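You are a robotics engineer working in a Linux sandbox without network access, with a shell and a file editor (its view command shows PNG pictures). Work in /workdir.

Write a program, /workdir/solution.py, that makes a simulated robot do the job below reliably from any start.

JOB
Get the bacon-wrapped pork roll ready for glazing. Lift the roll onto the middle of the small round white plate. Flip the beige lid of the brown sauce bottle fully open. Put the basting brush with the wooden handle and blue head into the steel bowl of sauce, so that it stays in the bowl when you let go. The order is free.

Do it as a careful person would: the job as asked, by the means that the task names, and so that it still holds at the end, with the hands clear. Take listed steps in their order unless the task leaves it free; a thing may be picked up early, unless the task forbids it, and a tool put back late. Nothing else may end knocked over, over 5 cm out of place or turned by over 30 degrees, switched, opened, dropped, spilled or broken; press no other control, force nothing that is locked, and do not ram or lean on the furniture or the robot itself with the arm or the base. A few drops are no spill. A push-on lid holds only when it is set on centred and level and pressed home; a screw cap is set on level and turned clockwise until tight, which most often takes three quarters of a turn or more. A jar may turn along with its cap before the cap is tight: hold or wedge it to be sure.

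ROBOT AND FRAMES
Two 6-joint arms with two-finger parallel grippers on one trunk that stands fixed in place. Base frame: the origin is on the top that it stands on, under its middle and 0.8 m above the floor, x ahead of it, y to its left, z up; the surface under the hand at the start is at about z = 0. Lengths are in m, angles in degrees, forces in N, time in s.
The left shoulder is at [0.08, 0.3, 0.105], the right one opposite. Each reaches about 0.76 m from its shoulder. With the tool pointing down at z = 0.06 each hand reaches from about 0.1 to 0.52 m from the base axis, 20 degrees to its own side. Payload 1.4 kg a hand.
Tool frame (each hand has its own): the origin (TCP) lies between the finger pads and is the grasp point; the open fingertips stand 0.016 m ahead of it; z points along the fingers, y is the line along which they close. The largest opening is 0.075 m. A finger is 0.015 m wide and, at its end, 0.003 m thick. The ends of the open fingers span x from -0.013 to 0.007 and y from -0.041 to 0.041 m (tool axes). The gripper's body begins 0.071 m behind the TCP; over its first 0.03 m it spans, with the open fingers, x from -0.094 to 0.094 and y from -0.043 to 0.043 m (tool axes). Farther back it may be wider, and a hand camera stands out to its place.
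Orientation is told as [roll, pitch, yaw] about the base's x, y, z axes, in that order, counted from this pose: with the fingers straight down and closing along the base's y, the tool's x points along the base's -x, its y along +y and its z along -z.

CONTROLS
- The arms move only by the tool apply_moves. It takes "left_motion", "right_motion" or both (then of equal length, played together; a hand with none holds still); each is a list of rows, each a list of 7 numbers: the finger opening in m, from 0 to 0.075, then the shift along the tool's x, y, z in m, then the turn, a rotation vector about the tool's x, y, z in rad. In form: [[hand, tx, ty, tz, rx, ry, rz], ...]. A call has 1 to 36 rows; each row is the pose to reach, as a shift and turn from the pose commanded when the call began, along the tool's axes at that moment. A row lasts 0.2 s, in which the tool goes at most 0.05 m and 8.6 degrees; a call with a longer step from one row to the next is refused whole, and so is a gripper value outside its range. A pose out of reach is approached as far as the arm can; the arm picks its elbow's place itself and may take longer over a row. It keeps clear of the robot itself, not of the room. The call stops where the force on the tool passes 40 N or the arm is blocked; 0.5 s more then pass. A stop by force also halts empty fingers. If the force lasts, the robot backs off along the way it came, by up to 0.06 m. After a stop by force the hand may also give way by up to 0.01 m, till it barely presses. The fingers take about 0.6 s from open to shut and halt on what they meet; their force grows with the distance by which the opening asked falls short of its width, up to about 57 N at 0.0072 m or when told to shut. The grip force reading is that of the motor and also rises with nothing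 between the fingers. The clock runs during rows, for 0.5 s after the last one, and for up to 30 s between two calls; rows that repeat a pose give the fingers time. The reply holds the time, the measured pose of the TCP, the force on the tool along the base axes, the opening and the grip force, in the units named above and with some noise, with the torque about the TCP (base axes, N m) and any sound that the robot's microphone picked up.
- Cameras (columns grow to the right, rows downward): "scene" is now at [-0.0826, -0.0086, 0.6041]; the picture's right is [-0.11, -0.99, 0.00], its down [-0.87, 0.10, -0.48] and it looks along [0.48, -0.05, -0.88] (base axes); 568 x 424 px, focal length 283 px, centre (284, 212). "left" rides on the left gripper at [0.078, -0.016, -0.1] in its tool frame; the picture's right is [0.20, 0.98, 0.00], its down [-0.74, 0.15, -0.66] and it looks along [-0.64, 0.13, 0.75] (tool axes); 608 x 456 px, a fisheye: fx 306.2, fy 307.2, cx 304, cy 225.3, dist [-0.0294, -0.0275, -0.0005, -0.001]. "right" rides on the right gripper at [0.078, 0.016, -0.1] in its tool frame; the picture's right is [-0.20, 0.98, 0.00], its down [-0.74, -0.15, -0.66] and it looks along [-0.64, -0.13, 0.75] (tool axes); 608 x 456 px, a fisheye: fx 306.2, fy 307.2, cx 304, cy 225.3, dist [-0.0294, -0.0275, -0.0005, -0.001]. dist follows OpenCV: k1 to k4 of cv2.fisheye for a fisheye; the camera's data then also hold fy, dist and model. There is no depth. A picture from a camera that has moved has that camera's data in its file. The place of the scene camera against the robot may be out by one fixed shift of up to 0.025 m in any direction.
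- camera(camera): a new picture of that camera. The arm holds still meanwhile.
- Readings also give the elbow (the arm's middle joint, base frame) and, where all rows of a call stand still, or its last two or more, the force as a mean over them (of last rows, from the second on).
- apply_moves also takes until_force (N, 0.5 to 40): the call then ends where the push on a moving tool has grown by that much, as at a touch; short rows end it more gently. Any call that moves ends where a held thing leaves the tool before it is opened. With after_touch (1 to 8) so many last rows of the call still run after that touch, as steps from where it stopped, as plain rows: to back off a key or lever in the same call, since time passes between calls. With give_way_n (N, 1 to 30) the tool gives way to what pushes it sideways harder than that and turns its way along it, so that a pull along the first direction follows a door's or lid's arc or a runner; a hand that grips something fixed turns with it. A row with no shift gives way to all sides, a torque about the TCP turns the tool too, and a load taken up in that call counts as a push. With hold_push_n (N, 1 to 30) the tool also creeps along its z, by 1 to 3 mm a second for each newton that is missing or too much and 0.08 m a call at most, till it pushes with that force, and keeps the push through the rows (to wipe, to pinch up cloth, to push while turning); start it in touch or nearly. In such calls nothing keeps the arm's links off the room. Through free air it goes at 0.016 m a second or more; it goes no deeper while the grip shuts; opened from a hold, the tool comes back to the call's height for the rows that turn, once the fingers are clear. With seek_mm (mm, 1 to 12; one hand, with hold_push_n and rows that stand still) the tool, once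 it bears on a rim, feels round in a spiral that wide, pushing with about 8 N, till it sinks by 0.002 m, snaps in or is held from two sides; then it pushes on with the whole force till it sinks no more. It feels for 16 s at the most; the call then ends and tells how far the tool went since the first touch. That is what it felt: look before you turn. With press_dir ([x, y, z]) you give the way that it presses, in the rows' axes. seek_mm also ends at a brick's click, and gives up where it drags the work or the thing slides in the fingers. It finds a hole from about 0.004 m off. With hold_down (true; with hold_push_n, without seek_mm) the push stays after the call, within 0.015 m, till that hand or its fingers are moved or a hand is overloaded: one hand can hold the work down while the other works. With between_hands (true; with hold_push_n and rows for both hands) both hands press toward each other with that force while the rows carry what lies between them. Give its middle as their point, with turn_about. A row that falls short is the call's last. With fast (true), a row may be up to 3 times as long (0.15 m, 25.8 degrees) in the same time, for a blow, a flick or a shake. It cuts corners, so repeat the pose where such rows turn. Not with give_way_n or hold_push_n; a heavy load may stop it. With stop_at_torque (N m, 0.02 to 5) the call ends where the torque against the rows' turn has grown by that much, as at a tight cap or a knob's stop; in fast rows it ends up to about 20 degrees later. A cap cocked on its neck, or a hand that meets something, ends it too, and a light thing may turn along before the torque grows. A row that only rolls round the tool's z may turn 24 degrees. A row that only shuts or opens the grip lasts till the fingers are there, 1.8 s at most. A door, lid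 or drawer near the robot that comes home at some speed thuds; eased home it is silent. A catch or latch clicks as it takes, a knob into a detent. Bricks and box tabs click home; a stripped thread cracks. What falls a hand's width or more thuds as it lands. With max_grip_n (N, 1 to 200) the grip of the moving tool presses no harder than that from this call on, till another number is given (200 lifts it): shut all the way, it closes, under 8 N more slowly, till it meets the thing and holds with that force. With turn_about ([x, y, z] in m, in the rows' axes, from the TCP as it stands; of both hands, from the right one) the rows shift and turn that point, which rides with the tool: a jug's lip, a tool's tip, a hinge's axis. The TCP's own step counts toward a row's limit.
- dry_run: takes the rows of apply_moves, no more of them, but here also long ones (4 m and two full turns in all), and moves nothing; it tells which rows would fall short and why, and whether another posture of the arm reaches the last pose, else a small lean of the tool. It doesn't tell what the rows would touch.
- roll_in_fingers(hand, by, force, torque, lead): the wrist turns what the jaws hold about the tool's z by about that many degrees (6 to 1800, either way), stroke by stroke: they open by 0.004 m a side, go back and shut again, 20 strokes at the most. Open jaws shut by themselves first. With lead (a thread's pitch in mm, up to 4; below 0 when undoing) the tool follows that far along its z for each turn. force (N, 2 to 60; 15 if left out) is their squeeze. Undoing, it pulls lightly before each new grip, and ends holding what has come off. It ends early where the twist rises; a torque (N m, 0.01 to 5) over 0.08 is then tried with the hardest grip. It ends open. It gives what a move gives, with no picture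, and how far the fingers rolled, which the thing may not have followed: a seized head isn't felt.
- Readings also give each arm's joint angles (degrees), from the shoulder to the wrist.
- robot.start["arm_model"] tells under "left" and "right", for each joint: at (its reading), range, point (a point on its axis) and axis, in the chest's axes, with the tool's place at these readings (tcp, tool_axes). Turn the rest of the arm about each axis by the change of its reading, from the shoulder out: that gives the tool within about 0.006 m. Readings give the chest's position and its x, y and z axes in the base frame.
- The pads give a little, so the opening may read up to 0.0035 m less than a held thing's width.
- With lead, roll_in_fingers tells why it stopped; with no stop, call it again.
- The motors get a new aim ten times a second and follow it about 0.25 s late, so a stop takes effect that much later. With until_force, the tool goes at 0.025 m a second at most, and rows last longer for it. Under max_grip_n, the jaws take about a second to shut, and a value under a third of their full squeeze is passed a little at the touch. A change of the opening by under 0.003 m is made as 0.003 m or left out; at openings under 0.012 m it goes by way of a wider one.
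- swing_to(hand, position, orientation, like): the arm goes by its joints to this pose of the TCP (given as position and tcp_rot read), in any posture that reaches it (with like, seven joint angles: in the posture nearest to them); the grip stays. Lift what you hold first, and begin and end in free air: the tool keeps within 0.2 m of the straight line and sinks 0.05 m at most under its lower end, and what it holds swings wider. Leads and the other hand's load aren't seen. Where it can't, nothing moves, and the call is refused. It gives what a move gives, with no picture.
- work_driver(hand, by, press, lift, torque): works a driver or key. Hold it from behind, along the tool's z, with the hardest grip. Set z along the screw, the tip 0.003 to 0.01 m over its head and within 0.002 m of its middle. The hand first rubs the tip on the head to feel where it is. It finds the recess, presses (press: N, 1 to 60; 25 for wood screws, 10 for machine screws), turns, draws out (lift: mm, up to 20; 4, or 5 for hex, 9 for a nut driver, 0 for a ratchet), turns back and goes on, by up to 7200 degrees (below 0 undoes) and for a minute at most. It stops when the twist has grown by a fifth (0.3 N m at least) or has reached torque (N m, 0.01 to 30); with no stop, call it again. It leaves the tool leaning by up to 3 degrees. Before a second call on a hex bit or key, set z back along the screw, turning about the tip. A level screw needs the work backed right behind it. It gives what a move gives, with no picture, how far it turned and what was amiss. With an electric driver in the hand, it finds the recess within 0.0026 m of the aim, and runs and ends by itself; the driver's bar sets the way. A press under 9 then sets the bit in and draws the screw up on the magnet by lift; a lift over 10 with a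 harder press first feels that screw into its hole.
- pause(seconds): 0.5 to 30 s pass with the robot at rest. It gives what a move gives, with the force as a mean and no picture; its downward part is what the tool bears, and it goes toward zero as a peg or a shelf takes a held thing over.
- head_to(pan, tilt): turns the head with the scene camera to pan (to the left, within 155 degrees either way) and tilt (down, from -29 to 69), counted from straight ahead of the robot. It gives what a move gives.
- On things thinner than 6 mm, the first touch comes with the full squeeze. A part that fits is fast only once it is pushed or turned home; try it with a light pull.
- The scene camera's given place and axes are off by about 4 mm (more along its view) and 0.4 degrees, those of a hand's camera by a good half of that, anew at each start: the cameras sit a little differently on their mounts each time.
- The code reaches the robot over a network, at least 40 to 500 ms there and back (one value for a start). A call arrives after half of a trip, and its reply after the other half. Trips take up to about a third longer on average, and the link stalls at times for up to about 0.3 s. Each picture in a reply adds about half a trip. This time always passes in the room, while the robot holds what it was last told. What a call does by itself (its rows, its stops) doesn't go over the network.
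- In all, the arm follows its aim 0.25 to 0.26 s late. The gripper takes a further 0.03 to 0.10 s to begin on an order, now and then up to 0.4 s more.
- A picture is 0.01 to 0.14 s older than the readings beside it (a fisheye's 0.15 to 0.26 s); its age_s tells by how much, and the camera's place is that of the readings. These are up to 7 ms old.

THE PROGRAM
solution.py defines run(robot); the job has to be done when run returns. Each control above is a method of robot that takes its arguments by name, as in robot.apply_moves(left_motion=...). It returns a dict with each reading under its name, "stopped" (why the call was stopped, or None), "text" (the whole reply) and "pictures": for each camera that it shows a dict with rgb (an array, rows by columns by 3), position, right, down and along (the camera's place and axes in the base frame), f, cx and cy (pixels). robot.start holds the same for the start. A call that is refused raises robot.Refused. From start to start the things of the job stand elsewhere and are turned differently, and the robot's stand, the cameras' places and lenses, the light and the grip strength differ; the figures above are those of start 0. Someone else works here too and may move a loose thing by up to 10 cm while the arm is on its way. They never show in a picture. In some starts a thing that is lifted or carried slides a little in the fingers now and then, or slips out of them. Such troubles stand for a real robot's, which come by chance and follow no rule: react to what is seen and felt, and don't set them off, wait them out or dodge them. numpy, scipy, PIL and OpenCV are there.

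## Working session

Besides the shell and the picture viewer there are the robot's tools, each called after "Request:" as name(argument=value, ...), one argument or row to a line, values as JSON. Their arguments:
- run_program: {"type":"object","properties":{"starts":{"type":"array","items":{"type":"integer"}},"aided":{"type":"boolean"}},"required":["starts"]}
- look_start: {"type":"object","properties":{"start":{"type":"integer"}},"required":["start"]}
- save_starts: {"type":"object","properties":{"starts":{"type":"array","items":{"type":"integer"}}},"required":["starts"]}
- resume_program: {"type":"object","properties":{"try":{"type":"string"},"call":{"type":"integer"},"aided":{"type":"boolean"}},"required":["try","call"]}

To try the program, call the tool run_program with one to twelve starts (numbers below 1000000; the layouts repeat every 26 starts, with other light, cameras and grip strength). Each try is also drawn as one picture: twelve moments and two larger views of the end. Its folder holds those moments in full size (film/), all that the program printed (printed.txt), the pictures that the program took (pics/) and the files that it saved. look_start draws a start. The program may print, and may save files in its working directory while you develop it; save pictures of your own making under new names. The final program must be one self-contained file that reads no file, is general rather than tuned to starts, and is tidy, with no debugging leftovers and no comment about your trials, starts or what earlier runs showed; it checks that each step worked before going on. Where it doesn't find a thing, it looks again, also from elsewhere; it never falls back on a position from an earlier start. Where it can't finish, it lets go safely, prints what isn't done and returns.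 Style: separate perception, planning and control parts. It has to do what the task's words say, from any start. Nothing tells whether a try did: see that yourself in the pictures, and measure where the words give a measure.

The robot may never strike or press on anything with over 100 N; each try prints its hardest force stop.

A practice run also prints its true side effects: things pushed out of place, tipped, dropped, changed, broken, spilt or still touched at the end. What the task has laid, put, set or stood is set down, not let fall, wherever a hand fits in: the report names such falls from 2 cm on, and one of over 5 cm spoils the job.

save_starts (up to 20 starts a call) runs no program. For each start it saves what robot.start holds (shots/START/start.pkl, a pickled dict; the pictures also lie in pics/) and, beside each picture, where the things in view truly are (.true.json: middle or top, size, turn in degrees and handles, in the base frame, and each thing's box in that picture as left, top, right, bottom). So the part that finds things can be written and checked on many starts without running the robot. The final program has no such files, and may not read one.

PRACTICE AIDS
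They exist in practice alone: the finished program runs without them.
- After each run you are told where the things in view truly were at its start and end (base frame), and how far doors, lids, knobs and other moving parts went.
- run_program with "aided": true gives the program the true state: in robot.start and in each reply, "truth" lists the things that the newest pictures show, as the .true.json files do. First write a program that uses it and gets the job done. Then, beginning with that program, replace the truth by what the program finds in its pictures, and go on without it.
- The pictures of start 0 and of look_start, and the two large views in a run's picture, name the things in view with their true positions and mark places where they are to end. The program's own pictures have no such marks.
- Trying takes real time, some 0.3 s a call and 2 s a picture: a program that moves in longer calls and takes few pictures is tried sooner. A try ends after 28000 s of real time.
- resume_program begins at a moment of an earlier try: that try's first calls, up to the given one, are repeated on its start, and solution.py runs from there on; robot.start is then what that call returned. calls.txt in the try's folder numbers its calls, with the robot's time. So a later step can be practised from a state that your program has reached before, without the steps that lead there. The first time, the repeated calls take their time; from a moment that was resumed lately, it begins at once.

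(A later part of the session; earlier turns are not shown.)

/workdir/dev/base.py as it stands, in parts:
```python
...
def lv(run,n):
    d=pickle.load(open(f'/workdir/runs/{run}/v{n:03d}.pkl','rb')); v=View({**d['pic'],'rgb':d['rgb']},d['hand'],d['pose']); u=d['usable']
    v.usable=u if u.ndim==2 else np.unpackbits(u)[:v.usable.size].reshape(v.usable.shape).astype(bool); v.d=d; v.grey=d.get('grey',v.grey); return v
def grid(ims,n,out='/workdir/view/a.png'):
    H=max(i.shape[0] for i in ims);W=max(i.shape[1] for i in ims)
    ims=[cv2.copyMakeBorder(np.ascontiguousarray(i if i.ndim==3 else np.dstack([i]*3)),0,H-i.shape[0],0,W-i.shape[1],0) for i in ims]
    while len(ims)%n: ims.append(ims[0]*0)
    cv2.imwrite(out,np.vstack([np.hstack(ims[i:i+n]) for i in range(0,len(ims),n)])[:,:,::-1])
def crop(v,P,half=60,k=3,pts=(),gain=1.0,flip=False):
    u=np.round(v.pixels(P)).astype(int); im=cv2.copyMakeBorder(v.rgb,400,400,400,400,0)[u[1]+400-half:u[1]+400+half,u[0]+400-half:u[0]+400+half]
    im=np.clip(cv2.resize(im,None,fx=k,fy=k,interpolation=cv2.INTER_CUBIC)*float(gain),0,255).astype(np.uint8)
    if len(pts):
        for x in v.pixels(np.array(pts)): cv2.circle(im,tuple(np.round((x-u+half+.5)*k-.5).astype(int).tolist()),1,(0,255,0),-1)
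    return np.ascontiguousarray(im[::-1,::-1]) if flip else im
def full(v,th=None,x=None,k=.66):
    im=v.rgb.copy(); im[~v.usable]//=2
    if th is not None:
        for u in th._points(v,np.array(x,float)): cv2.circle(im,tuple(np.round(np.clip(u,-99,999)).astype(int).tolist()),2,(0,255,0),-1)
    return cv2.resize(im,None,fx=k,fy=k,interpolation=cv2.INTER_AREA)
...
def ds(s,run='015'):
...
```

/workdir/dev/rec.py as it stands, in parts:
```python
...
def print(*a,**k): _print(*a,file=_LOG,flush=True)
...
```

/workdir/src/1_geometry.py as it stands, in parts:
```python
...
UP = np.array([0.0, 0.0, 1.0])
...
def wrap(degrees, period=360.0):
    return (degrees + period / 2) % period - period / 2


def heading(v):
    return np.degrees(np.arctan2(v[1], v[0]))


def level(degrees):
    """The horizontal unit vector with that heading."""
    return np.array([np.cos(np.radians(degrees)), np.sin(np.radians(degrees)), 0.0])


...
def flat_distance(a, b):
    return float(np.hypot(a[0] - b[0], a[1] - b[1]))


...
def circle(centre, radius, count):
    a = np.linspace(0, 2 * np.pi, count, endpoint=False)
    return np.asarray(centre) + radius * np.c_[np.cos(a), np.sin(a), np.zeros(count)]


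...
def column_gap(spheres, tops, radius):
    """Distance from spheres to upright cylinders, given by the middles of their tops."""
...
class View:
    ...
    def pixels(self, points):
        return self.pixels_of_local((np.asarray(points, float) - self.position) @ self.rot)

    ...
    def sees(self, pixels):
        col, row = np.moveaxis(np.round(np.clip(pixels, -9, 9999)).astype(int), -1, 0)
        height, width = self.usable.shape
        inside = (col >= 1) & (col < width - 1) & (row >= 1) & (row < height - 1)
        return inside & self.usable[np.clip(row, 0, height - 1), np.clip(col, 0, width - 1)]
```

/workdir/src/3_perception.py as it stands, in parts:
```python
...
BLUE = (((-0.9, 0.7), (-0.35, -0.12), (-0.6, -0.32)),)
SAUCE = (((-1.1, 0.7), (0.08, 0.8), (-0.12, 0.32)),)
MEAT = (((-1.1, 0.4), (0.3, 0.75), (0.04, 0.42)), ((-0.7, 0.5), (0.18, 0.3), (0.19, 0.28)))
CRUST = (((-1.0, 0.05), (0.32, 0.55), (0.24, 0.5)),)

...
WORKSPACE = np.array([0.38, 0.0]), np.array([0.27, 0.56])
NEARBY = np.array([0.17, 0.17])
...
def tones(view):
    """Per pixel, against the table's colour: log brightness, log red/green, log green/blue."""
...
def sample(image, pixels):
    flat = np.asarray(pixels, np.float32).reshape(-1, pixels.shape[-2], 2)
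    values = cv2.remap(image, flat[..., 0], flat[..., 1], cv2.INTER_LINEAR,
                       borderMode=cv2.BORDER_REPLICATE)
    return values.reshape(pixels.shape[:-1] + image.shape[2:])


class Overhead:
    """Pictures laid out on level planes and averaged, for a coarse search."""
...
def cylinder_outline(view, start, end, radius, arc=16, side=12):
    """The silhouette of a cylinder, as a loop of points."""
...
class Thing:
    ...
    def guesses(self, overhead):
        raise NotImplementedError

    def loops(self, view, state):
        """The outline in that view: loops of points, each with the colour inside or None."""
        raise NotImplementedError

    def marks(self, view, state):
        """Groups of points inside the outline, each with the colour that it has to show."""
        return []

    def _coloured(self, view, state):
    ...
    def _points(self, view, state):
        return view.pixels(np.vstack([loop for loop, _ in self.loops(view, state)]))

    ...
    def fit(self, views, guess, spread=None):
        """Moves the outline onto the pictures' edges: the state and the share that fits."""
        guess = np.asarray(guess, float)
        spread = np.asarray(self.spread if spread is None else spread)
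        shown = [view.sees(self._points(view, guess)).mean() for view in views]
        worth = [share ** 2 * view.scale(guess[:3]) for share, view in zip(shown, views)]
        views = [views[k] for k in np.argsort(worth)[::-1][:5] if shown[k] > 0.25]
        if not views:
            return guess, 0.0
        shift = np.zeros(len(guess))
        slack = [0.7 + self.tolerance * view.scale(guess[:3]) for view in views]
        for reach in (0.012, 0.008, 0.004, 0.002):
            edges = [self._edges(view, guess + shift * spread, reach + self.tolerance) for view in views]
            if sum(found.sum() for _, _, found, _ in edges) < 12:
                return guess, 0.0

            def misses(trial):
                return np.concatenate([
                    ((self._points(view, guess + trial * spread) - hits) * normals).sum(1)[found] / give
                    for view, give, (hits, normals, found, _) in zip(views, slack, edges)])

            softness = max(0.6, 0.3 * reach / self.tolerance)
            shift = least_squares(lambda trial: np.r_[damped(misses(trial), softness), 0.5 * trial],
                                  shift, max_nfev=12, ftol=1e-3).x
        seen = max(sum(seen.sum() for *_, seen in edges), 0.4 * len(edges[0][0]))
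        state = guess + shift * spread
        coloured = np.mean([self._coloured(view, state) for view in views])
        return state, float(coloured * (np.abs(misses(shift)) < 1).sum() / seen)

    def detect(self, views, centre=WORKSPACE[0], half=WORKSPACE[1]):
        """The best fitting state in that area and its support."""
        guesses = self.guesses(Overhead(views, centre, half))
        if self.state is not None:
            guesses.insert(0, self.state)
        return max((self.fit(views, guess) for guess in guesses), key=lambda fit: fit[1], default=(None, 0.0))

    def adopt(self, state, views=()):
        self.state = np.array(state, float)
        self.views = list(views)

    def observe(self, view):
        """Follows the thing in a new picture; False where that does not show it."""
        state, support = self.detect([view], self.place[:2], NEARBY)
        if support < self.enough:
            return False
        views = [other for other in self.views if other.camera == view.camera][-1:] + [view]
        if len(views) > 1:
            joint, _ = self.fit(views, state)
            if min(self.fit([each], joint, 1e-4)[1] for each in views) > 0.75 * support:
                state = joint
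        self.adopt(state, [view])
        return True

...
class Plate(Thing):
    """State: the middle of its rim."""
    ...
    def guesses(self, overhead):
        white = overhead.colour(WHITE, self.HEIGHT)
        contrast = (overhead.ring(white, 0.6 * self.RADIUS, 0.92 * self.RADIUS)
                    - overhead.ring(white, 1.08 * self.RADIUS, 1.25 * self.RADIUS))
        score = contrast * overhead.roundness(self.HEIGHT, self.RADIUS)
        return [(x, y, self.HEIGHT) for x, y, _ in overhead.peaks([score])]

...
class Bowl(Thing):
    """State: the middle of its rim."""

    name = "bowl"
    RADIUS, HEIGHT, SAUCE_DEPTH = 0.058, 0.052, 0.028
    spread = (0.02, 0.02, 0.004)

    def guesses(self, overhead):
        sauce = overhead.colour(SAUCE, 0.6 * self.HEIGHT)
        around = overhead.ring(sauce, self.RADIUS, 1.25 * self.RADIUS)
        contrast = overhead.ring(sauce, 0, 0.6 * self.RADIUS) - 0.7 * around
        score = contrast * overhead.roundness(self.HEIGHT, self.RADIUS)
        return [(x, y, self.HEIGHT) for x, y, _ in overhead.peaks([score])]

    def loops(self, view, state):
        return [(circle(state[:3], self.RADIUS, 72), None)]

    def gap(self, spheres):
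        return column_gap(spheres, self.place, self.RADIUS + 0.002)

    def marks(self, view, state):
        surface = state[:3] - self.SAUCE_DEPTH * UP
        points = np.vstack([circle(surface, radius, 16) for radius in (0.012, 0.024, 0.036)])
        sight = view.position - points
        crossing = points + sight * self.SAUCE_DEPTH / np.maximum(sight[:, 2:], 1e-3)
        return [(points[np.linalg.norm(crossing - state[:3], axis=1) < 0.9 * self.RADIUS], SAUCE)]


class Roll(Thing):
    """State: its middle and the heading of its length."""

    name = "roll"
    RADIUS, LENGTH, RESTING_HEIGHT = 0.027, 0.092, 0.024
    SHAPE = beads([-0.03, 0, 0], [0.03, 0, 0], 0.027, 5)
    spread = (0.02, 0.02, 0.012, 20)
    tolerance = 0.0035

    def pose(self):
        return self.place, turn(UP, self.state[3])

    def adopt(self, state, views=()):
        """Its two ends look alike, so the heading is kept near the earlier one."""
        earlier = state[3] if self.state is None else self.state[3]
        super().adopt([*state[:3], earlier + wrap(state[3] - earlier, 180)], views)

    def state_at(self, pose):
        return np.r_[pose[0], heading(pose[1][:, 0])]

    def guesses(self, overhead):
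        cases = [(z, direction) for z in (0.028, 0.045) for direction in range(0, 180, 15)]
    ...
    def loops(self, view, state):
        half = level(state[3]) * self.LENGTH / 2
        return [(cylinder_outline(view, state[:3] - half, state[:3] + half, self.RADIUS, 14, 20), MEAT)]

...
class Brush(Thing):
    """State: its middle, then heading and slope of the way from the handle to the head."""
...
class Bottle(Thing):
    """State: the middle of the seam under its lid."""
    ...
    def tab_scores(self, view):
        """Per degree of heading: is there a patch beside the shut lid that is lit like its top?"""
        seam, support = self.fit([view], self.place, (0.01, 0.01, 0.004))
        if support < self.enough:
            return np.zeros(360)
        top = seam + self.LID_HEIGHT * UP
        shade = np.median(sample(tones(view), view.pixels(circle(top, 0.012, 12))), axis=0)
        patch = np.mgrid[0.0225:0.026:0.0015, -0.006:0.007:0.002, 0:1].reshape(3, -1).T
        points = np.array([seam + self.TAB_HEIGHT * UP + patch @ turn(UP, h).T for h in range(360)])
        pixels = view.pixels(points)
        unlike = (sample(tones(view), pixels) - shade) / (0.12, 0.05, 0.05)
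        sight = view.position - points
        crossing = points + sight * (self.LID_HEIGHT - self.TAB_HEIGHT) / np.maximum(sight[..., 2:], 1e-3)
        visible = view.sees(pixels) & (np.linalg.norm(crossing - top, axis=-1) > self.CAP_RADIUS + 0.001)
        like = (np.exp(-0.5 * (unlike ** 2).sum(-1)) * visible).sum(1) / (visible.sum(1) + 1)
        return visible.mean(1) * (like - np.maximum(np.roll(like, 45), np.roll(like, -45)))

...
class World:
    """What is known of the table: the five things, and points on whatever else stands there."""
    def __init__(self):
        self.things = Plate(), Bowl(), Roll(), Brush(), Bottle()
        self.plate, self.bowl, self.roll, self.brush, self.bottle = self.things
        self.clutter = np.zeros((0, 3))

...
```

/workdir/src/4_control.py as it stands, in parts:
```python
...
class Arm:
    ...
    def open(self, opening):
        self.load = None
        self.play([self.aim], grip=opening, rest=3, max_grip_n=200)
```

```bash
cd /workdir && grep -n -E "roll|load" runs/016_start0/log.txt | cut -c1-200 | head -30; cat > dev/t11.py <<'E'
exec(open('/workdir/dev/base.py').read())
r='016_start0'; R=Roll(); B=Bowl()
ims=[]
for n in (16,17,18,21,22,23):
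    v=lv(r,n); T=[t for t in v.d['truth'] if t['name']=='bacon-wrapped pork roll']; print(n,T,v.d['tool'][0] if v.d['tool'] else '')
    ims.append(crop(v,np.array(T[0]['centre']),150,1.4 if 0 else 1.5 if 0 else 1,gain=1.3) if T else full(v))
grid([cv2.resize(i,None,fx=1.4,fy=1.4) for i in ims],3)
E
python3 dev/t11.py
```

```text
4:   detect roll v12 right [ 0.4232  0.284   0.0424 99.1498] 0.85 T [0.438, 0.284, 0.043]   
9:   detect roll v13 scene [ 0.4572  0.2927  0.0518 99.1975] 0.93 T [0.438, 0.284, 0.043]   
16:   detect roll v16 left [  0.4273   0.2848   0.0401 100.3171] 0.88 T [0.438, 0.284, 0.043]   
17:   observe roll True [  0.4273   0.2848   0.0401 100.3171]
19:   detect roll v17 left [ 0.4214  0.2912  0.0564 98.8817] 0.88 T [0.438, 0.284, 0.043]   
20:   observe roll True [ 0.4216  0.2868  0.0447 97.7645]
25:   load v18 [2.3 3.7 5.4] change [1.9 4.5 3.7] 7.9 [  0.4235   0.2879   0.0676 105.5806] T [0.433, 0.284, 0.067]   
28:   load v20 [-2.5  6.2 10.1] change [-4.8  2.4  4.8] 4.2 [  0.3934  -0.0371   0.0703 113.7447] T [0.398, -0.035, 0.069]   
32:   load v21 [-2.2  7.1  9.4] change [ 0.4  0.9 -0.7] 1.0 [  0.3678  -0.0185   0.0506 110.9685] T [0.372, -0.016, 0.049]   
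38:   detect roll v22 left [ 0.3604 -0.0173  0.0342 99.1282] 0.65 T [0.371, -0.018, 0.029]   
39:   observe roll True [ 0.3604 -0.0173  0.0342 99.1282]
43:   detect roll v23 left [ 0.3587 -0.0221  0.0308 98.0225] 0.72 T [0.371, -0.018, 0.029]   
44:   observe roll True [ 0.3602 -0.0189  0.0372 98.2492]
59:   load v27 [30.7 -0.9  2.3] change [0.6 0.7 3.6] 1.2 [  0.2359  -0.1757   0.0633 -90.8895   9.4344] T [0.25, -0.171, 0.064] -91.0 9 
62:   detect roll v28 scene [ 0.3674 -0.0229  0.019  98.4399] 0.71 T [0.371, -0.018, 0.029]   
65:   load v29 [30.6 -0.9  2.9] change [-0.   0.   0.6] 0.3 [   0.3292   -0.3622    0.0877 -100.1916   -7.5933] T [0.342, -0.356, 0.091] -100.0 7 
70:   load v30 [30.5 -0.8  2.5] change [-0.2  0.2 -0.4] 1.2 [  0.467   -0.3677   0.0703 -99.478   -8.6892] T [0.48, -0.362, 0.075] -100.0 7 
75:   load v31 [30.7  0.1  1.4] change [ 0.2  0.9 -1.1] 3.5 [   0.441    -0.2161    0.0904 -100.1486  -11.3064] T [0.454, -0.21, 0.09] -100.0 9 
79:   load v32 [30.9 -0.4  3.2] change [ 0.2 -0.5  1.8] 3.2 [   0.4339   -0.1392    0.0594 -101.6168  -25.4177] T [0.445, -0.132, 0.06] -100.0 25 
16 [{'name': 'bacon-wrapped pork roll', 'centre': [0.438, 0.284, 0.043], 'corners': [[0.469, 0.234, 0.046], [0.456, 0.331, 0.045], [0.404, 0.325, 0.044], [0.425, 0.235, 0.037]], 'top_z': 0.069}] [0.3721 0.2865 0.129 ]
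17 [{'name': 'bacon-wrapped pork roll', 'centre': [0.438, 0.284, 0.043], 'corners': [[0.469, 0.234, 0.046], [0.456, 0.331, 0.045], [0.404, 0.325, 0.044], [0.425, 0.235, 0.037]], 'top_z': 0.069}] [0.4246 0.3025 0.1095]
18 [{'name': 'bacon-wrapped pork roll', 'centre': [0.433, 0.284, 0.067], 'corners': [[0.465, 0.233, 0.07], [0.452, 0.331, 0.066], [0.4, 0.326, 0.064], [0.42, 0.234, 0.061]], 'top_z': 0.094}] [0.42   0.2866 0.0734]
21 [{'name': 'bacon-wrapped pork roll', 'centre': [0.372, -0.016, 0.049], 'corners': [[0.404, -0.067, 0.05], [0.378, 0.04, 0.054], [0.338, 0.025, 0.047], [0.359, -0.066, 0.042]], 'top_z': 0.076}] [ 0.3602 -0.0152  0.0593]
22 [{'name': 'bacon-wrapped pork roll', 'centre': [0.371, -0.018, 0.029], 'corners': [[0.403, -0.069, 0.032], [0.39, 0.028, 0.032], [0.338, 0.022, 0.03], [0.358, -0.068, 0.023]], 'top_z': 0.055}] [ 0.3608 -0.0042  0.1052]
23 [{'name': 'bacon-wrapped pork roll', 'centre': [0.371, -0.018, 0.029], 'corners': [[0.403, -0.069, 0.032], [0.39, 0.028, 0.032], [0.338, 0.022, 0.03], [0.358, -0.068, 0.023]], 'top_z': 0.055}] [0.3665 0.0273 0.1128]
```

View /workdir/view/a.png

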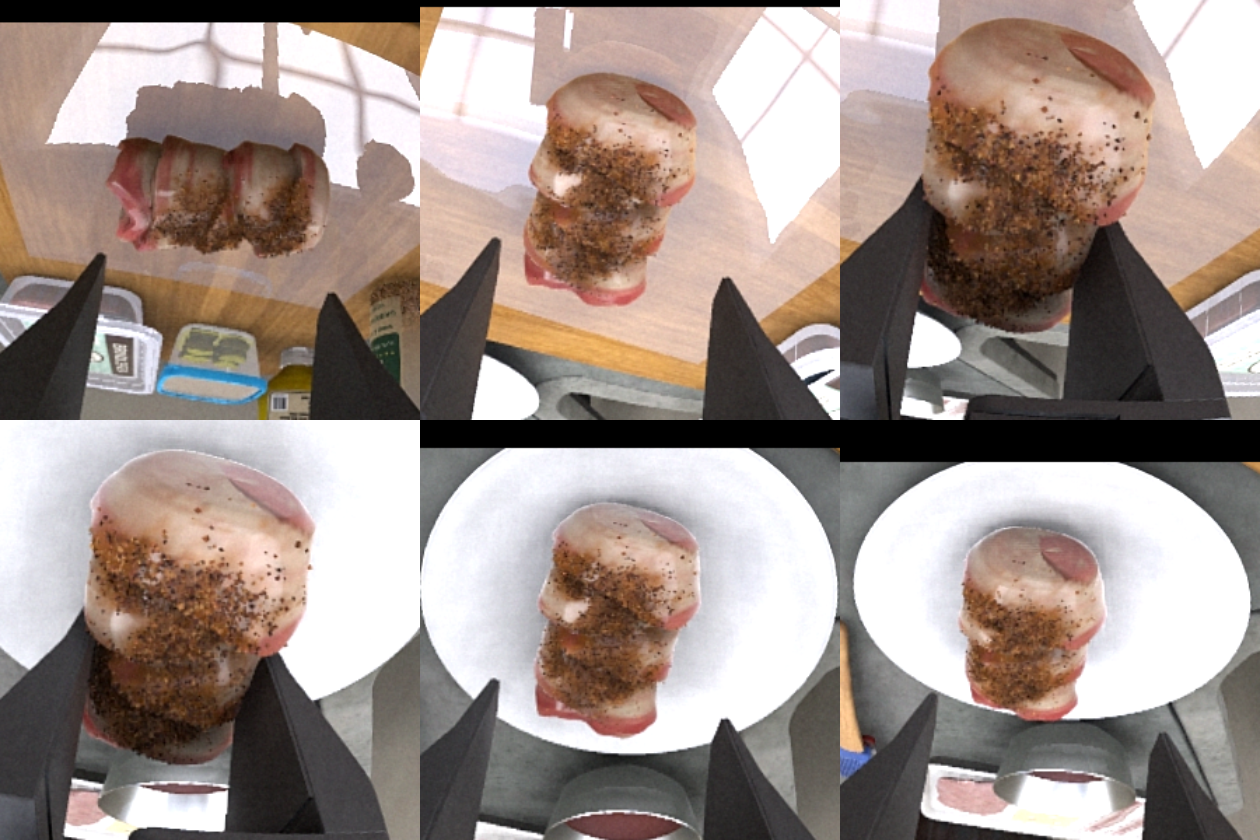

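```bash
cd /workdir && cat > dev/t11.py <<'E'
exec(open('/workdir/dev/base.py').read())
r='016_start0'; R=Roll(); B=Bowl()
for n in (16,17,18,21,22,23):
    v=lv(r,n); T=[t for t in v.d['truth'] if t['name']=='bacon-wrapped pork roll']; u=v.pixels(np.array(T[0]['centre']))
    def at(x,y): p=np.round(u-150+np.array([x,y])/1.4).astype(int); return tones(v)[p[1]-2:p[1]+3,p[0]-2:p[0]+3].mean((0,1)).round(2)
    pts={16:[(310,180),(200,120),(200,280),(60,200)],17:[(160,95),(260,170),(90,120),(300,200)],18:[(140,50),(280,130),(370,220),(330,20)],21:[(150,55),(280,140),(110,100)],22:[(170,105),(260,170),(150,130)],23:[(160,125),(245,180),(145,160)]}[n]
    print(n,[at(*p).tolist() for p in pts])
# sauce tones
ims=[]
for s in FULL:
    V,S,T=ds(s); st,su=B.detect(V[7:14])
    for v in (V[8],V[12],S):
        x,su=B.fit([v],st); pts=B.marks(v,x)[0][0]; t=sample(tones(v),v.pixels(pts)); print(s,v.camera,round(su,2),len(pts),np.percentile(t,[15,50,85],axis=0).T.round(2).tolist()); ims.append(crop(v,x[:3],60,2,gain=1.2))
for n,x in ((28,[0.3158,-0.3504,0.0545]),(29,[0.4523,-0.3555,0.0356]),(31,[0.4269,-0.1932,0.0524])):
    v=lv(r,n); x=np.array(x); pts=B.marks(v,x)[0][0]; t=sample(tones(v),v.pixels(pts)); print(n,len(pts),np.percentile(t,[15,50,85],axis=0).T.round(2).tolist()); ims.append(crop(v,x[:3],120,1,gain=1.2))
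grid(ims,6)
E
python3 dev/t11.py
```

```text
16 [[-0.23999999463558197, 0.47999998927116394, 0.18000000715255737], [0.10000000149011612, 0.12999999523162842, -0.009999999776482582], [0.23999999463558197, 0.20000000298023224, 0.11999999731779099], [0.3199999928474426, 0.18000000715255737, 0.09000000357627869]]
17 [[0.23000000417232513, 0.25999999046325684, 0.1599999964237213], [0.4399999976158142, 0.23000000417232513, 0.18000000715255737], [0.8600000143051147, 0.05999999865889549, -0.029999999329447746], [0.6000000238418579, 0.14000000059604645, 0.03999999910593033]]
18 [[0.1599999964237213, 0.25999999046325684, 0.1599999964237213], [0.5799999833106995, 0.15000000596046448, 0.10000000149011612], [0.5600000023841858, 0.15000000596046448, 0.07000000029802322], [1.0199999809265137, 0.029999999329447746, -0.029999999329447746]]
21 [[0.36000001430511475, 0.17000000178813934, 0.07000000029802322], [0.6499999761581421, 0.15000000596046448, 0.09000000357627869], [0.009999999776482582, 0.4300000071525574, 0.2199999988079071]]
22 [[0.3100000023841858, 0.20000000298023224, 0.10999999940395355], [0.4099999964237213, 0.20999999344348907, 0.15000000596046448], [0.0, 0.44999998807907104, 0.25999999046325684]]
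23 [[0.23999999463558197, 0.23999999463558197, 0.07999999821186066], [0.550000011920929, 0.18000000715255737, 0.11999999731779099], [0.4000000059604645, 0.20000000298023224, 0.12999999523162842]]
3 right 0.92 48 [[-0.52, 0.14, 0.3], [0.09, 0.13, 0.48], [-0.1, -0.08, 0.03]]
3 right 1.0 40 [[-0.69, 0.17, 0.41], [0.08, 0.16, 0.57], [-0.1, -0.08, 0.07]]
3 scene 0.64 43 [[-0.76, -0.68, -0.65], [0.57, 0.69, 0.71], [0.12, 0.23, 0.25]]
5 right 0.89 48 [[-0.56, 0.25, 0.28], [0.09, 0.1, 0.5], [-0.09, -0.09, 0.09]]
5 right 0.83 42 [[-0.67, 0.22, 0.39], [0.08, 0.13, 0.57], [-0.1, -0.08, 0.09]]
5 scene 0.86 43 [[-0.77, -0.73, -0.7], [0.68, 0.7, 0.73], [0.16, 0.24, 0.28]]
6 right 0.89 48 [[-0.52, 0.16, 0.28], [0.11, 0.15, 0.42], [-0.05, -0.04, 0.02]]
6 right 0.96 38 [[-0.66, -0.09, 0.4], [0.1, 0.29, 0.6], [-0.05, 0.0, 0.09]]
6 scene 0.88 43 [[-0.73, -0.7, -0.69], [0.68, 0.72, 0.74], [0.13, 0.23, 0.25]]
8 right 0.89 48 [[-0.48, 0.3, 0.32], [0.08, 0.09, 0.45], [-0.1, -0.1, 0.02]]
8 right 0.93 42 [[-0.71, 0.08, 0.41], [0.07, 0.19, 0.66], [-0.09, -0.07, 0.13]]
8 scene 0.93 43 [[-0.73, -0.68, -0.66], [0.66, 0.7, 0.72], [0.15, 0.25, 0.26]]
9 right 0.89 48 [[-0.42, 0.23, 0.32], [0.11, 0.13, 0.37], [-0.04, -0.03, 0.02]]
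9 right 1.0 38 [[-0.66, -0.22, 0.46], [0.1, 0.36, 0.64], [-0.04, 0.03, 0.12]]
9 scene 0.49 43 [[-0.71, -0.31, -0.01], [-0.01, 0.1, 0.69], [-0.01, 0.03, 0.21]]
12 right 0.92 48 [[-0.42, 0.17, 0.32], [0.07, 0.12, 0.41], [-0.11, -0.1, -0.01]]
12 right 0.97 38 [[-0.8, -0.18, 0.47], [0.06, 0.29, 0.68], [-0.11, -0.04, 0.17]]
12 scene 0.88 43 [[-0.81, -0.73, -0.68], [0.67, 0.7, 0.72], [0.19, 0.25, 0.29]]
28 42 [[0.22, 0.33, 0.36], [0.19, 0.25, 0.29], [-0.0, 0.01, 0.01]]
29 43 [[0.24, 0.34, 0.63], [0.17, 0.33, 0.41], [-0.04, -0.02, -0.01]]
31 48 [[-1.0, 0.16, 0.34], [0.14, 0.29, 1.01], [-0.1, 0.14, 0.5]]
```

View /workdir/view/a.png

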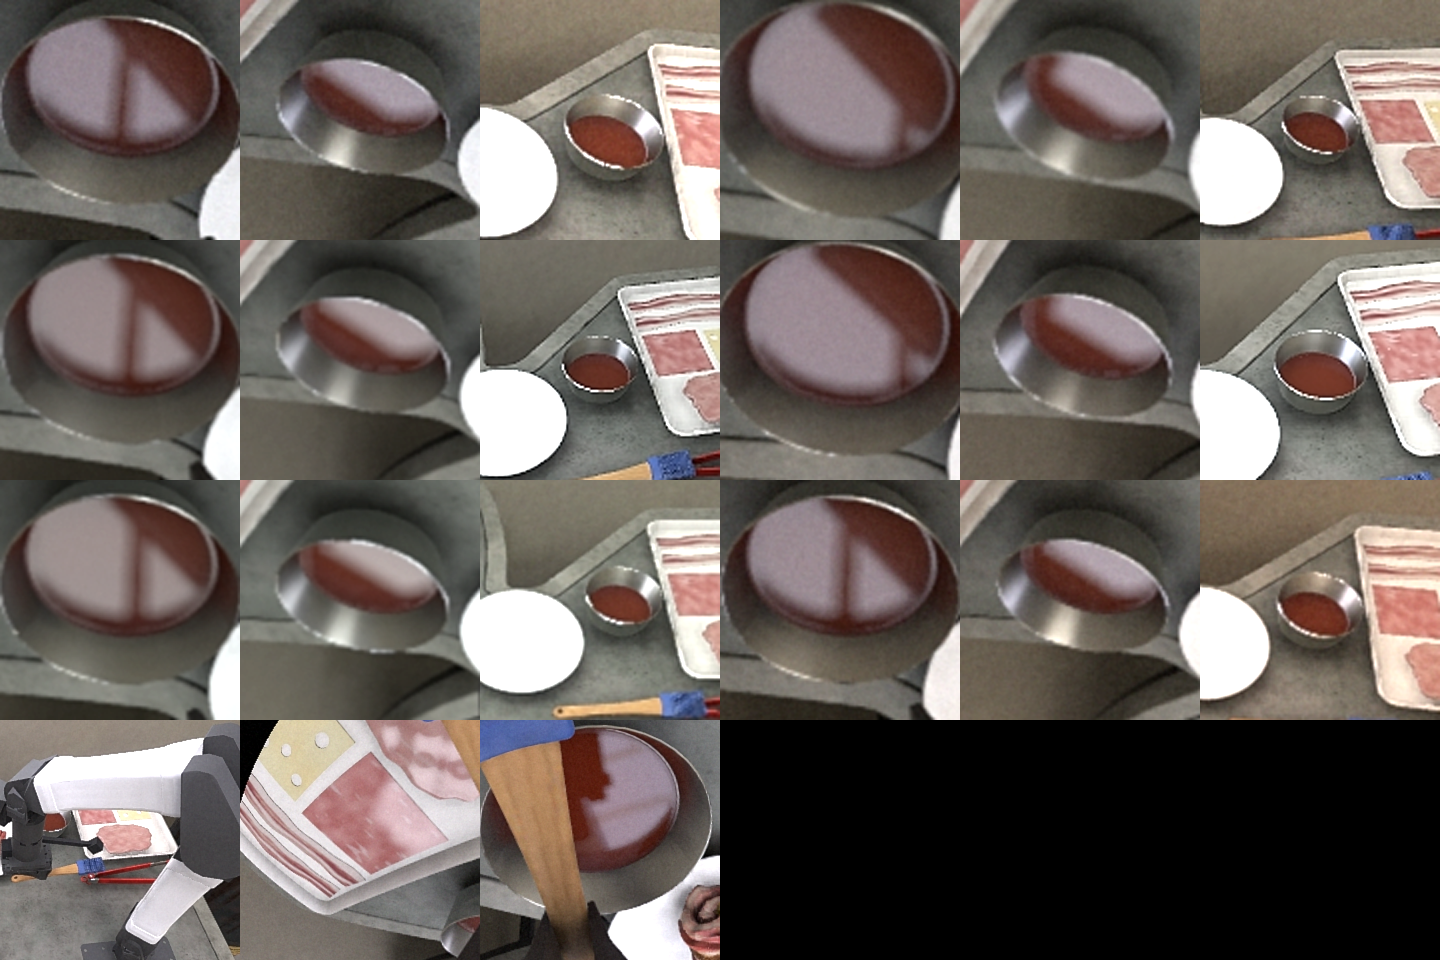

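```bash
cd /workdir && python3 - <<'E'
import re
def sub(path,a,b,n=1):
    s=open(path).read(); assert s.count(a)>=1,(path,a); 
    if n==1: assert s.count(a)==1,(path,a,s.count(a))
    open(path,'w').write(s.replace(a,b))
P='src/3_perception.py'
sub(P,"SAUCE = (((-1.1, 0.7), (0.08, 0.8), (-0.12, 0.32)),)\n",
"""SAUCE = (((-1.3, -0.3), (0.3, 1.1), (-0.02, 0.55)), ((-0.5, 0.05), (0.15, 0.4), (-0.08, 0.1)),
         ((-0.3, 0.55), (0.06, 0.16), (-0.13, -0.02)))
""")
sub(P,"CRUST = (","FAT = (((0.0, 0.65), (0.15, 0.3), (0.06, 0.2)),)\nCRUST = (")
sub(P,"""        spread = np.asarray(self.spread if spread is None else spread)
""","""        spread = np.diag(self.spread) if spread is None else spread
""")
sub(P,"""Moves the outline onto the pictures' edges: the state and the share that fits.\"\"\"""",
"""Moves the outline onto the pictures' edges: the state and the share that fits.

        The rows of `spread` are the ways in which the state may stray from the guess.
        \"\"\"""")
sub(P,"shift = np.zeros(len(guess))","shift = np.zeros(len(spread))")
sub(P,"guess + shift * spread","guess + shift @ spread",2)
sub(P,"guess + trial * spread","guess + trial @ spread")
sub(P,"self.fit([each], joint, 1e-4)[1]","self.fit([each], joint, np.zeros((1, len(joint))))[1]")
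sub(P,"self.fit([view], self.place, (0.01, 0.01, 0.004))","self.fit([view], self.place, np.diag((0.01, 0.01, 0.004)))")
sub(P,"""    tolerance = 0.0035

    def pose(self):""","""    tolerance = 0.0035

    def __init__(self, plate):
        super().__init__()
        self.plate = plate

    def pose(self):""")
sub(P,"""        half = level(state[3]) * self.LENGTH / 2
        return [(cylinder_outline(view, state[:3] - half, state[:3] + half, self.RADIUS, 14, 20), MEAT)]""",
"""        \"\"\"Its pale fat stands out only against the plate.\"\"\"
        half = level(state[3]) * self.LENGTH / 2
        plated = self.plate.state is not None and flat_distance(state, self.plate.place) < 0.06
        return [(cylinder_outline(view, state[:3] - half, state[:3] + half, self.RADIUS, 14, 20),
                 MEAT + FAT if plated else MEAT)]""")
sub(P,"""        self.things = Plate(), Bowl(), Roll(), Brush(), Bottle()
        self.plate, self.bowl, self.roll, self.brush, self.bottle = self.things
""","""        self.plate, self.bowl, self.brush, self.bottle = Plate(), Bowl(), Brush(), Bottle()
        self.roll = Roll(self.plate)
        self.things = self.plate, self.bowl, self.roll, self.brush, self.bottle
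""")
E
cat > dev/t11.py <<'E'
exec(open('/workdir/dev/base.py').read())
r='016_start0'; W=World(); R=W.roll; B=W.bowl; W.plate.adopt([.369,-.02,.019])
ims=[]
for n in (18,20,21):
    v=lv(r,n); p,rot=v.d['tool']; h=heading(rot[:,1])-90; h=100+wrap(h-100,180); g=np.r_[p-.003*UP,h]
    for d in (-.008,0,.008):
        x,su=R.fit([v],g+np.r_[d*level(h),0],np.array([np.r_[0.015*level(h),0],[0,0,.004,0]])); print(n,'along',round((x[:3]-p)@level(h),4),'z',round(x[2]-p[2],4),round(su,2),[t['centre'] for t in v.d['truth'] if 'pork roll' in t['name']],p)
    ims.append(full(v,R,x))
for n in (22,23):
    v=lv(r,n); x,su=R.detect([v],(.37,-.02),NEARBY); y,s2=W.plate.fit([v],W.plate.state); print(n,x,su,y,s2); ims.append(full(v,R,x))
for n in (28,29,31,33,34):
    v=lv(r,n); print(n,*B.detect([v],(.43,-.25),NEARBY*1.3))
for s in FULL:
    V,S,T=ds(s); print(s,[round(B.detect([v],T['bowl'][:2],NEARBY)[1],2) for v in V[7:14]+[S]],round(B.detect(V)[1],2))
grid(ims,3)
E
python3 dev/t11.py
```

```text
18 along 0.0004 z -0.0065 0.86 [[0.433, 0.284, 0.067]] [0.42   0.2866 0.0734]
18 along 0.0002 z -0.0069 0.88 [[0.433, 0.284, 0.067]] [0.42   0.2866 0.0734]
18 along 0.0004 z -0.0066 0.89 [[0.433, 0.284, 0.067]] [0.42   0.2866 0.0734]
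20 along -0.0057 z -0.0071 0.72 [[0.398, -0.035, 0.069]] [ 0.3864 -0.0333  0.0794]
20 along -0.0046 z -0.0064 0.82 [[0.398, -0.035, 0.069]] [ 0.3864 -0.0333  0.0794]
20 along -0.0052 z -0.0069 0.82 [[0.398, -0.035, 0.069]] [ 0.3864 -0.0333  0.0794]
21 along -0.0056 z -0.0084 0.82 [[0.372, -0.016, 0.049]] [ 0.3602 -0.0152  0.0593]
21 along -0.0057 z -0.0088 0.83 [[0.372, -0.016, 0.049]] [ 0.3602 -0.0152  0.0593]
21 along -0.0056 z -0.0083 0.82 [[0.372, -0.016, 0.049]] [ 0.3602 -0.0152  0.0593]
22 [ 0.3604 -0.0169  0.0419 98.6908] 0.8676470588235294 [ 0.37   -0.0198  0.0241] 1.0
23 [ 0.3596 -0.0132  0.0438 98.557 ] 0.8529411764705882 [ 0.3695 -0.0213  0.0243] 0.8888888888888888
28 [ 0.4224 -0.1908  0.0584] 0.5694444444444444
29 [ 0.5491 -0.3595  0.0377] 0.625
31 [ 0.4268 -0.1932  0.0524] 0.8382352941176471
33 [ 0.3357 -0.0475  0.0345] 0.6330598311291801
34 [ 0.3323 -0.0547  0.0473] 0.7804878048780488
3 [0.96, 0.92, 0.88, 0.98, 0.96, 1.0, 0.98, 0.9] 0.93
5 [0.83, 0.9, 1.0, 0.89, 0.93, 0.83, 0.92, 0.92] 0.91
6 [0.96, 0.88, 0.94, 0.98, 0.88, 0.97, 0.88, 0.88] 0.9
8 [0.94, 0.92, 0.97, 1.0, 0.94, 0.93, 0.88, 0.93] 0.89
9 [0.97, 0.9, 0.9, 0.9, 0.89, 0.99, 0.93, 0.9] 0.94
12 [0.96, 0.89, 0.89, 0.9, 0.9, 0.99, 0.96, 0.89] 0.88
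```

View /workdir/view/a.png

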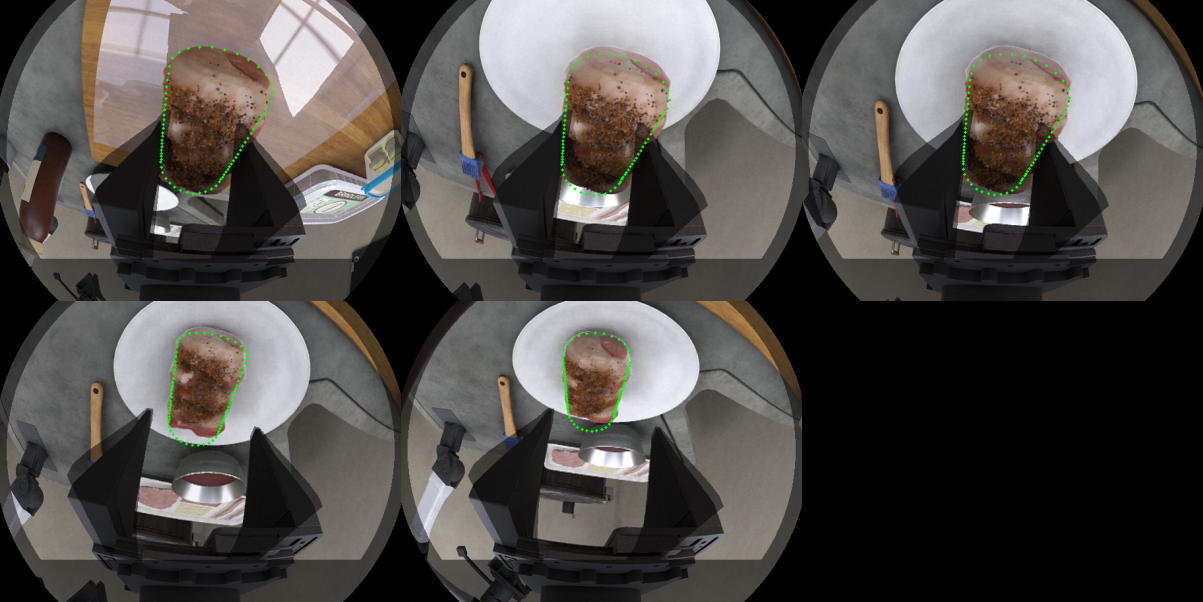

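```bash
cd /workdir && cat > dev/t11.py <<'E'
exec(open('/workdir/dev/base.py').read())
r='016_start0'; W=World(); R=W.roll; B=W.bowl; W.plate.adopt([.369,-.02,.019])
ims=[]
for n in (29,33,34):
    v=lv(r,n); x,su=B.detect([v],(.43,-.25),NEARBY*1.3); ims.append(full(v,B,x)); print(n,x,su,B._coloured(v,x),len(B.marks(v,x)[0][0]),v.sees(B._points(v,x)).sum())
for n in (29,33,34):
    v=lv(r,n); x,su=B.fit([v],[0.4268,-0.1932,0.0524]); ims.append(full(v,B,x)); print(n,x,su,B._coloured(v,x),v.sees(B._points(v,x)).sum())
grid(ims,3)
E
python3 dev/t11.py; sed -n 80,95p runs/016_start0/log.txt | cut -c1-200
```

```text
29 [ 0.5491 -0.3595  0.0377] 0.625 1.0 28 72
33 [ 0.3357 -0.0475  0.0345] 0.6330598311291801 0.99087626 34 72
34 [ 0.3323 -0.0547  0.0473] 0.7804878048780488 1.0 43 43
29 [ 0.4257 -0.1974  0.0533] 0.6597222222222222 1.0 25
33 [ 0.4276 -0.1935  0.0534] 0.8379142112202115 0.91966194 45
34 [ 0.4261 -0.1928  0.0522] 0.595548109875785 0.639992 72
#73 r t116 cpu0.1 settle<set_down n1 aim [ 0.443 -0.11   0.086] err [-1.5 -2.7 -1.7] F [-3.9, -0.6, -0.9] w 0.0161 
#74 r t117 cpu0.0 settle<set_down n1 aim [ 0.442 -0.111  0.086] err [-1.5 -2.7 -2.8] F [2.4, 0.5, 1.0] w 0.0161 
#75 r t118 cpu0.0 feel<set_down n3 aim [ 0.438 -0.117  0.082] err [0. 0. 0.] F [-3.7, -1.6, -2.3] w 0.0161 stopped in row 3 (right hand): the force on the tool changed by as much as was asked; the com
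#76 r t119 cpu0.0 open<set_down n1 aim [ 0.438 -0.117  0.082] err [ 0.9 -1.   0.6] F [-3.6, -1.5, -1.5] w 0.0421 
#77 r t121 cpu0.0 back_out<set_down n4 aim [ 0.433 -0.151  0.131] err [ 1.5 -1.3 -1.5] F [5.5, 0.7, 0.9] w 0.0421 
   detect brush v33 right [   0.4361   -0.14      0.0579 -101.0703  -21.194 ] 0.92 T [0.447, -0.132, 0.057] -100.0 24 
   observe brush True [   0.4361   -0.14      0.0579 -101.0703  -21.194 ]
#79 r t124 cpu0.5 go<inspect n9 aim [ 0.379 -0.208  0.139] err [ 1.2 -0.5 -1.5] F [0.5, -1.2, -0.1] w 0.0421 
   detect bowl v34 right [ 0.4261 -0.1928  0.0522] 0.93 T [0.44, -0.185, 0.026] -89.0 0 
   observe bowl True [ 0.4266 -0.1929  0.0519]
   detect brush v34 right [   0.4344   -0.1385    0.0567 -100.0558  -24.0621] 0.76 T [0.447, -0.132, 0.057] -100.0 24 
   observe brush True [   0.4369   -0.1376    0.0547 -100.8854  -22.9701]
   verify True 0.0562
#81 r t127 cpu0.7 go<withdraw n6 aim [ 0.27 -0.32  0.26] err [ 1.2 -1.3 -1.2] F [0.9, 0.7, -0.7] w 0.0421 
   detect brush v35 scene [  0.4237  -0.133    0.0688 256.0778 -20.9079] 0.76 T [0.447, -0.132, 0.057] -100.0 24 
#84 l t131 cpu1.3 go<inspect n7 aim [0.184 0.153 0.258] err [ 0.   0.7 -0. ] F [0.8, 0.1, 1.9] w 0.075 
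```

View /workdir/view/a.png

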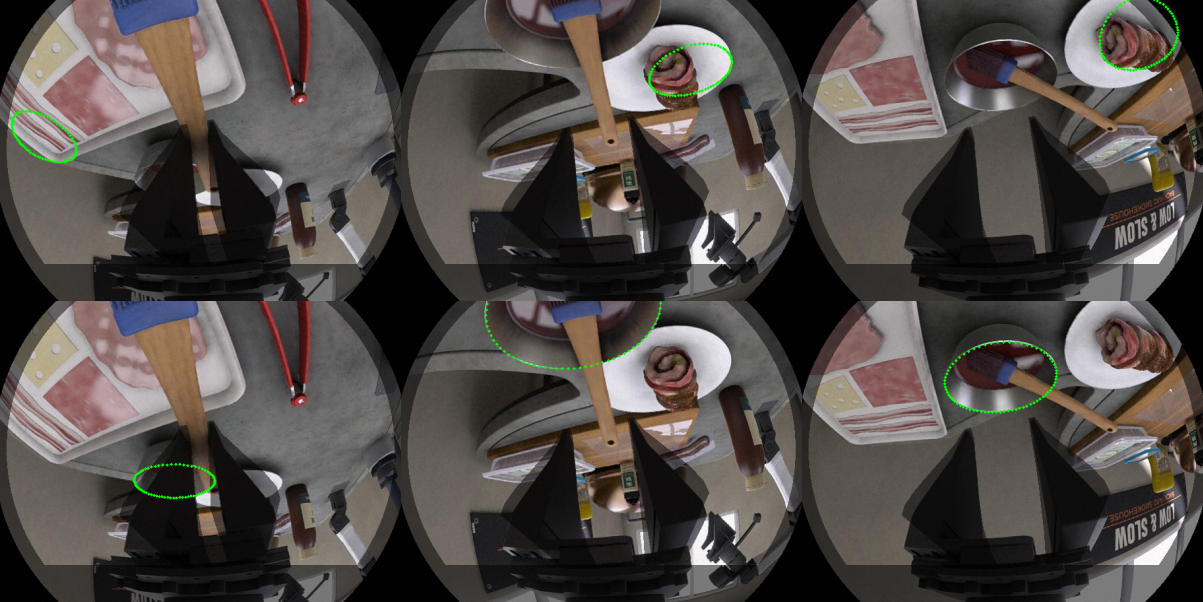

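```bash
cd /workdir && python3 - <<'E'
def sub(path,a,b):
    s=open(path).read(); assert s.count(a)==1,(path,a,s.count(a)); open(path,'w').write(s.replace(a,b))
P='src/3_perception.py'
s=open(P).read()
i=s.index('''    def loops(self, view, state):
        return [(circle(state[:3], self.RADIUS, 72), None)]'''); j=s.index('class Roll(Thing)')
s=s[:i]+'''    def _sauce(self, view, state, radius, count):
        """A circle on the sauce, as it shows in the plane of the rim, from the rim's middle."""
        points = circle(state[:3] - self.SAUCE_DEPTH * UP, radius, count)
        sight = view.position - points
        return points + sight * self.SAUCE_DEPTH / np.maximum(sight[:, 2:], 1e-3) - state[:3]

    def loops(self, view, state):
        edge = self._sauce(view, state, self.SAUCE_RADIUS, 40)
        edge *= np.minimum(1, self.RADIUS / np.linalg.norm(edge, axis=1, keepdims=True))
        return [(circle(state[:3], self.RADIUS, 72), None), (state[:3] + edge, SAUCE)]

    def marks(self, view, state):
        points = np.vstack([self._sauce(view, state, radius, 16) for radius in (0.014, 0.028, 0.04)])
        return [(state[:3] + points[np.linalg.norm(points, axis=1) < 0.9 * self.RADIUS], SAUCE + BLUE)]

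    def gap(self, spheres):
        return column_gap(spheres, self.place, self.RADIUS + 0.002)


'''+s[j:]
s=s.replace("    RADIUS, HEIGHT, SAUCE_DEPTH = 0.058, 0.052, 0.028\n","    RADIUS, HEIGHT, SAUCE_RADIUS, SAUCE_DEPTH = 0.058, 0.052, 0.048, 0.028\n")
s=s.replace("SAUCE = (((-1.3, -0.3), (0.3, 1.1)","SAUCE = (((-1.7, -0.3), (0.3, 1.2)")
open(P,'w').write(s)
E
cat > dev/t11.py <<'E'
exec(open('/workdir/dev/base.py').read())
r='016_start0'; W=World(); B=W.bowl
D=[]
for s in (3,5,6):
    V,S,T=ds(s); st,su=B.detect(V[7:14]); D+=[(v,st) for v in V[7:14]]
D+=[(lv(r,n),np.array([0.4268,-0.1932,0.0524])) for n in (31,33,34)]
for dep in (.02,.023,.026,.029):
    row=[]
    for rad in (.044,.046,.048,.05,.052):
        Bowl.SAUCE_DEPTH,Bowl.SAUCE_RADIUS=dep,rad; row.append(np.mean([B.fit([v],x)[1] for v,x in D]).round(3))
    print(dep,row)
E
python3 dev/t11.py
```

```text
0.02 [np.float64(0.782), np.float64(0.795), np.float64(0.789), np.float64(0.765), np.float64(0.743)]
0.023 [np.float64(0.816), np.float64(0.835), np.float64(0.829), np.float64(0.799), np.float64(0.761)]
0.026 [np.float64(0.797), np.float64(0.853), np.float64(0.871), np.float64(0.868), np.float64(0.791)]
0.029 [np.float64(0.756), np.float64(0.819), np.float64(0.883), np.float64(0.904), np.float64(0.874)]
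```

```bash
cd /workdir && cat > dev/t11.py <<'E'
exec(open('/workdir/dev/base.py').read())
r='016_start0'; W=World(); B=W.bowl
D=[]
for s in (3,5,6):
    V,S,T=ds(s); st,su=B.detect(V[7:14]); D+=[(v,st) for v in V[7:14]]
D+=[(lv(r,n),np.array([0.4268,-0.1932,0.0524])) for n in (31,33,34)]
for dep in (.029,.031,.033,.035):
    row=[]
    for rad in (.049,.05,.051,.052):
        Bowl.SAUCE_DEPTH,Bowl.SAUCE_RADIUS=dep,rad; row.append(float(np.mean([B.fit([v],x)[1] for v,x in D]).round(3)))
    print(dep,row)
Bowl.SAUCE_DEPTH,Bowl.SAUCE_RADIUS=.03,.05
ims=[]
for n in (28,29,31,33,34):
    v=lv(r,n); x,su=B.detect([v],(.43,-.25),NEARBY*1.3); y,s2=B.fit([v],[0.4268,-0.1932,0.0524]); print(n,x,round(su,2),y,round(s2,2)); ims.append(full(v,B,y))
for s in FULL:
    V,S,T=ds(s); st,su=B.detect(V); 
    fl=[]
    for v in V+[S]:
        g=B.guesses(Overhead([v],*WORKSPACE)); f=[B.fit([v],x) for x in g]; fl.append(max([su for x,su in f if flat_distance(x,st)>.045],default=0))
    print(s,st,round(su,2),[round(B.detect([v],T['bowl'][:2],NEARBY)[1],2) for v in V[7:14]+[S]],'false',round(max(fl),2))
grid(ims,3)
E
python3 dev/t11.py
```

```text
0.029 [0.901, 0.904, 0.89, 0.874]
0.031 [0.895, 0.899, 0.902, 0.893]
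0.033 [0.843, 0.885, 0.899, 0.898]
0.035 [0.801, 0.828, 0.859, 0.88]
28 [ 0.4266 -0.1915  0.0535] 0.39 [ 0.4231 -0.1909  0.0571] 0.44
29 [ 0.5442 -0.3641  0.0412] 0.58 [ 0.4257 -0.1973  0.0532] 0.6
31 [ 0.4266 -0.1934  0.0527] 0.75 [ 0.4266 -0.1935  0.0528] 0.74
33 [ 0.3488 -0.0694  0.0492] 0.42 [ 0.4282 -0.1929  0.0532] 0.88
34 [ 0.4258 -0.1929  0.0524] 0.91 [ 0.4259 -0.1928  0.0524] 0.89
3 [ 0.4414 -0.1818  0.0513] 0.92 [0.98, 0.96, 0.93, 0.96, 0.88, 0.98, 0.94, 0.84] false 0.77
5 [ 0.4405 -0.2362  0.0481] 0.87 [0.88, 0.89, 0.86, 0.9, 0.79, 0.89, 0.93, 0.87] false 0.71
6 [ 0.4405 -0.1832  0.0535] 0.91 [0.96, 0.94, 0.79, 0.95, 0.91, 0.93, 0.91, 0.88] false 0.69
8 [ 0.4306 -0.2337  0.048 ] 0.89 [0.99, 0.95, 0.84, 0.94, 0.8, 0.9, 0.87, 0.92] false 0.71
9 [ 0.441  -0.1871  0.0488] 0.93 [0.96, 0.94, 0.85, 0.91, 0.82, 0.94, 0.88, 0.85] false 0.81
12 [ 0.4379 -0.1937  0.0503] 0.89 [0.96, 0.95, 0.87, 0.9, 0.84, 0.93, 0.93, 0.79] false 0.73
```

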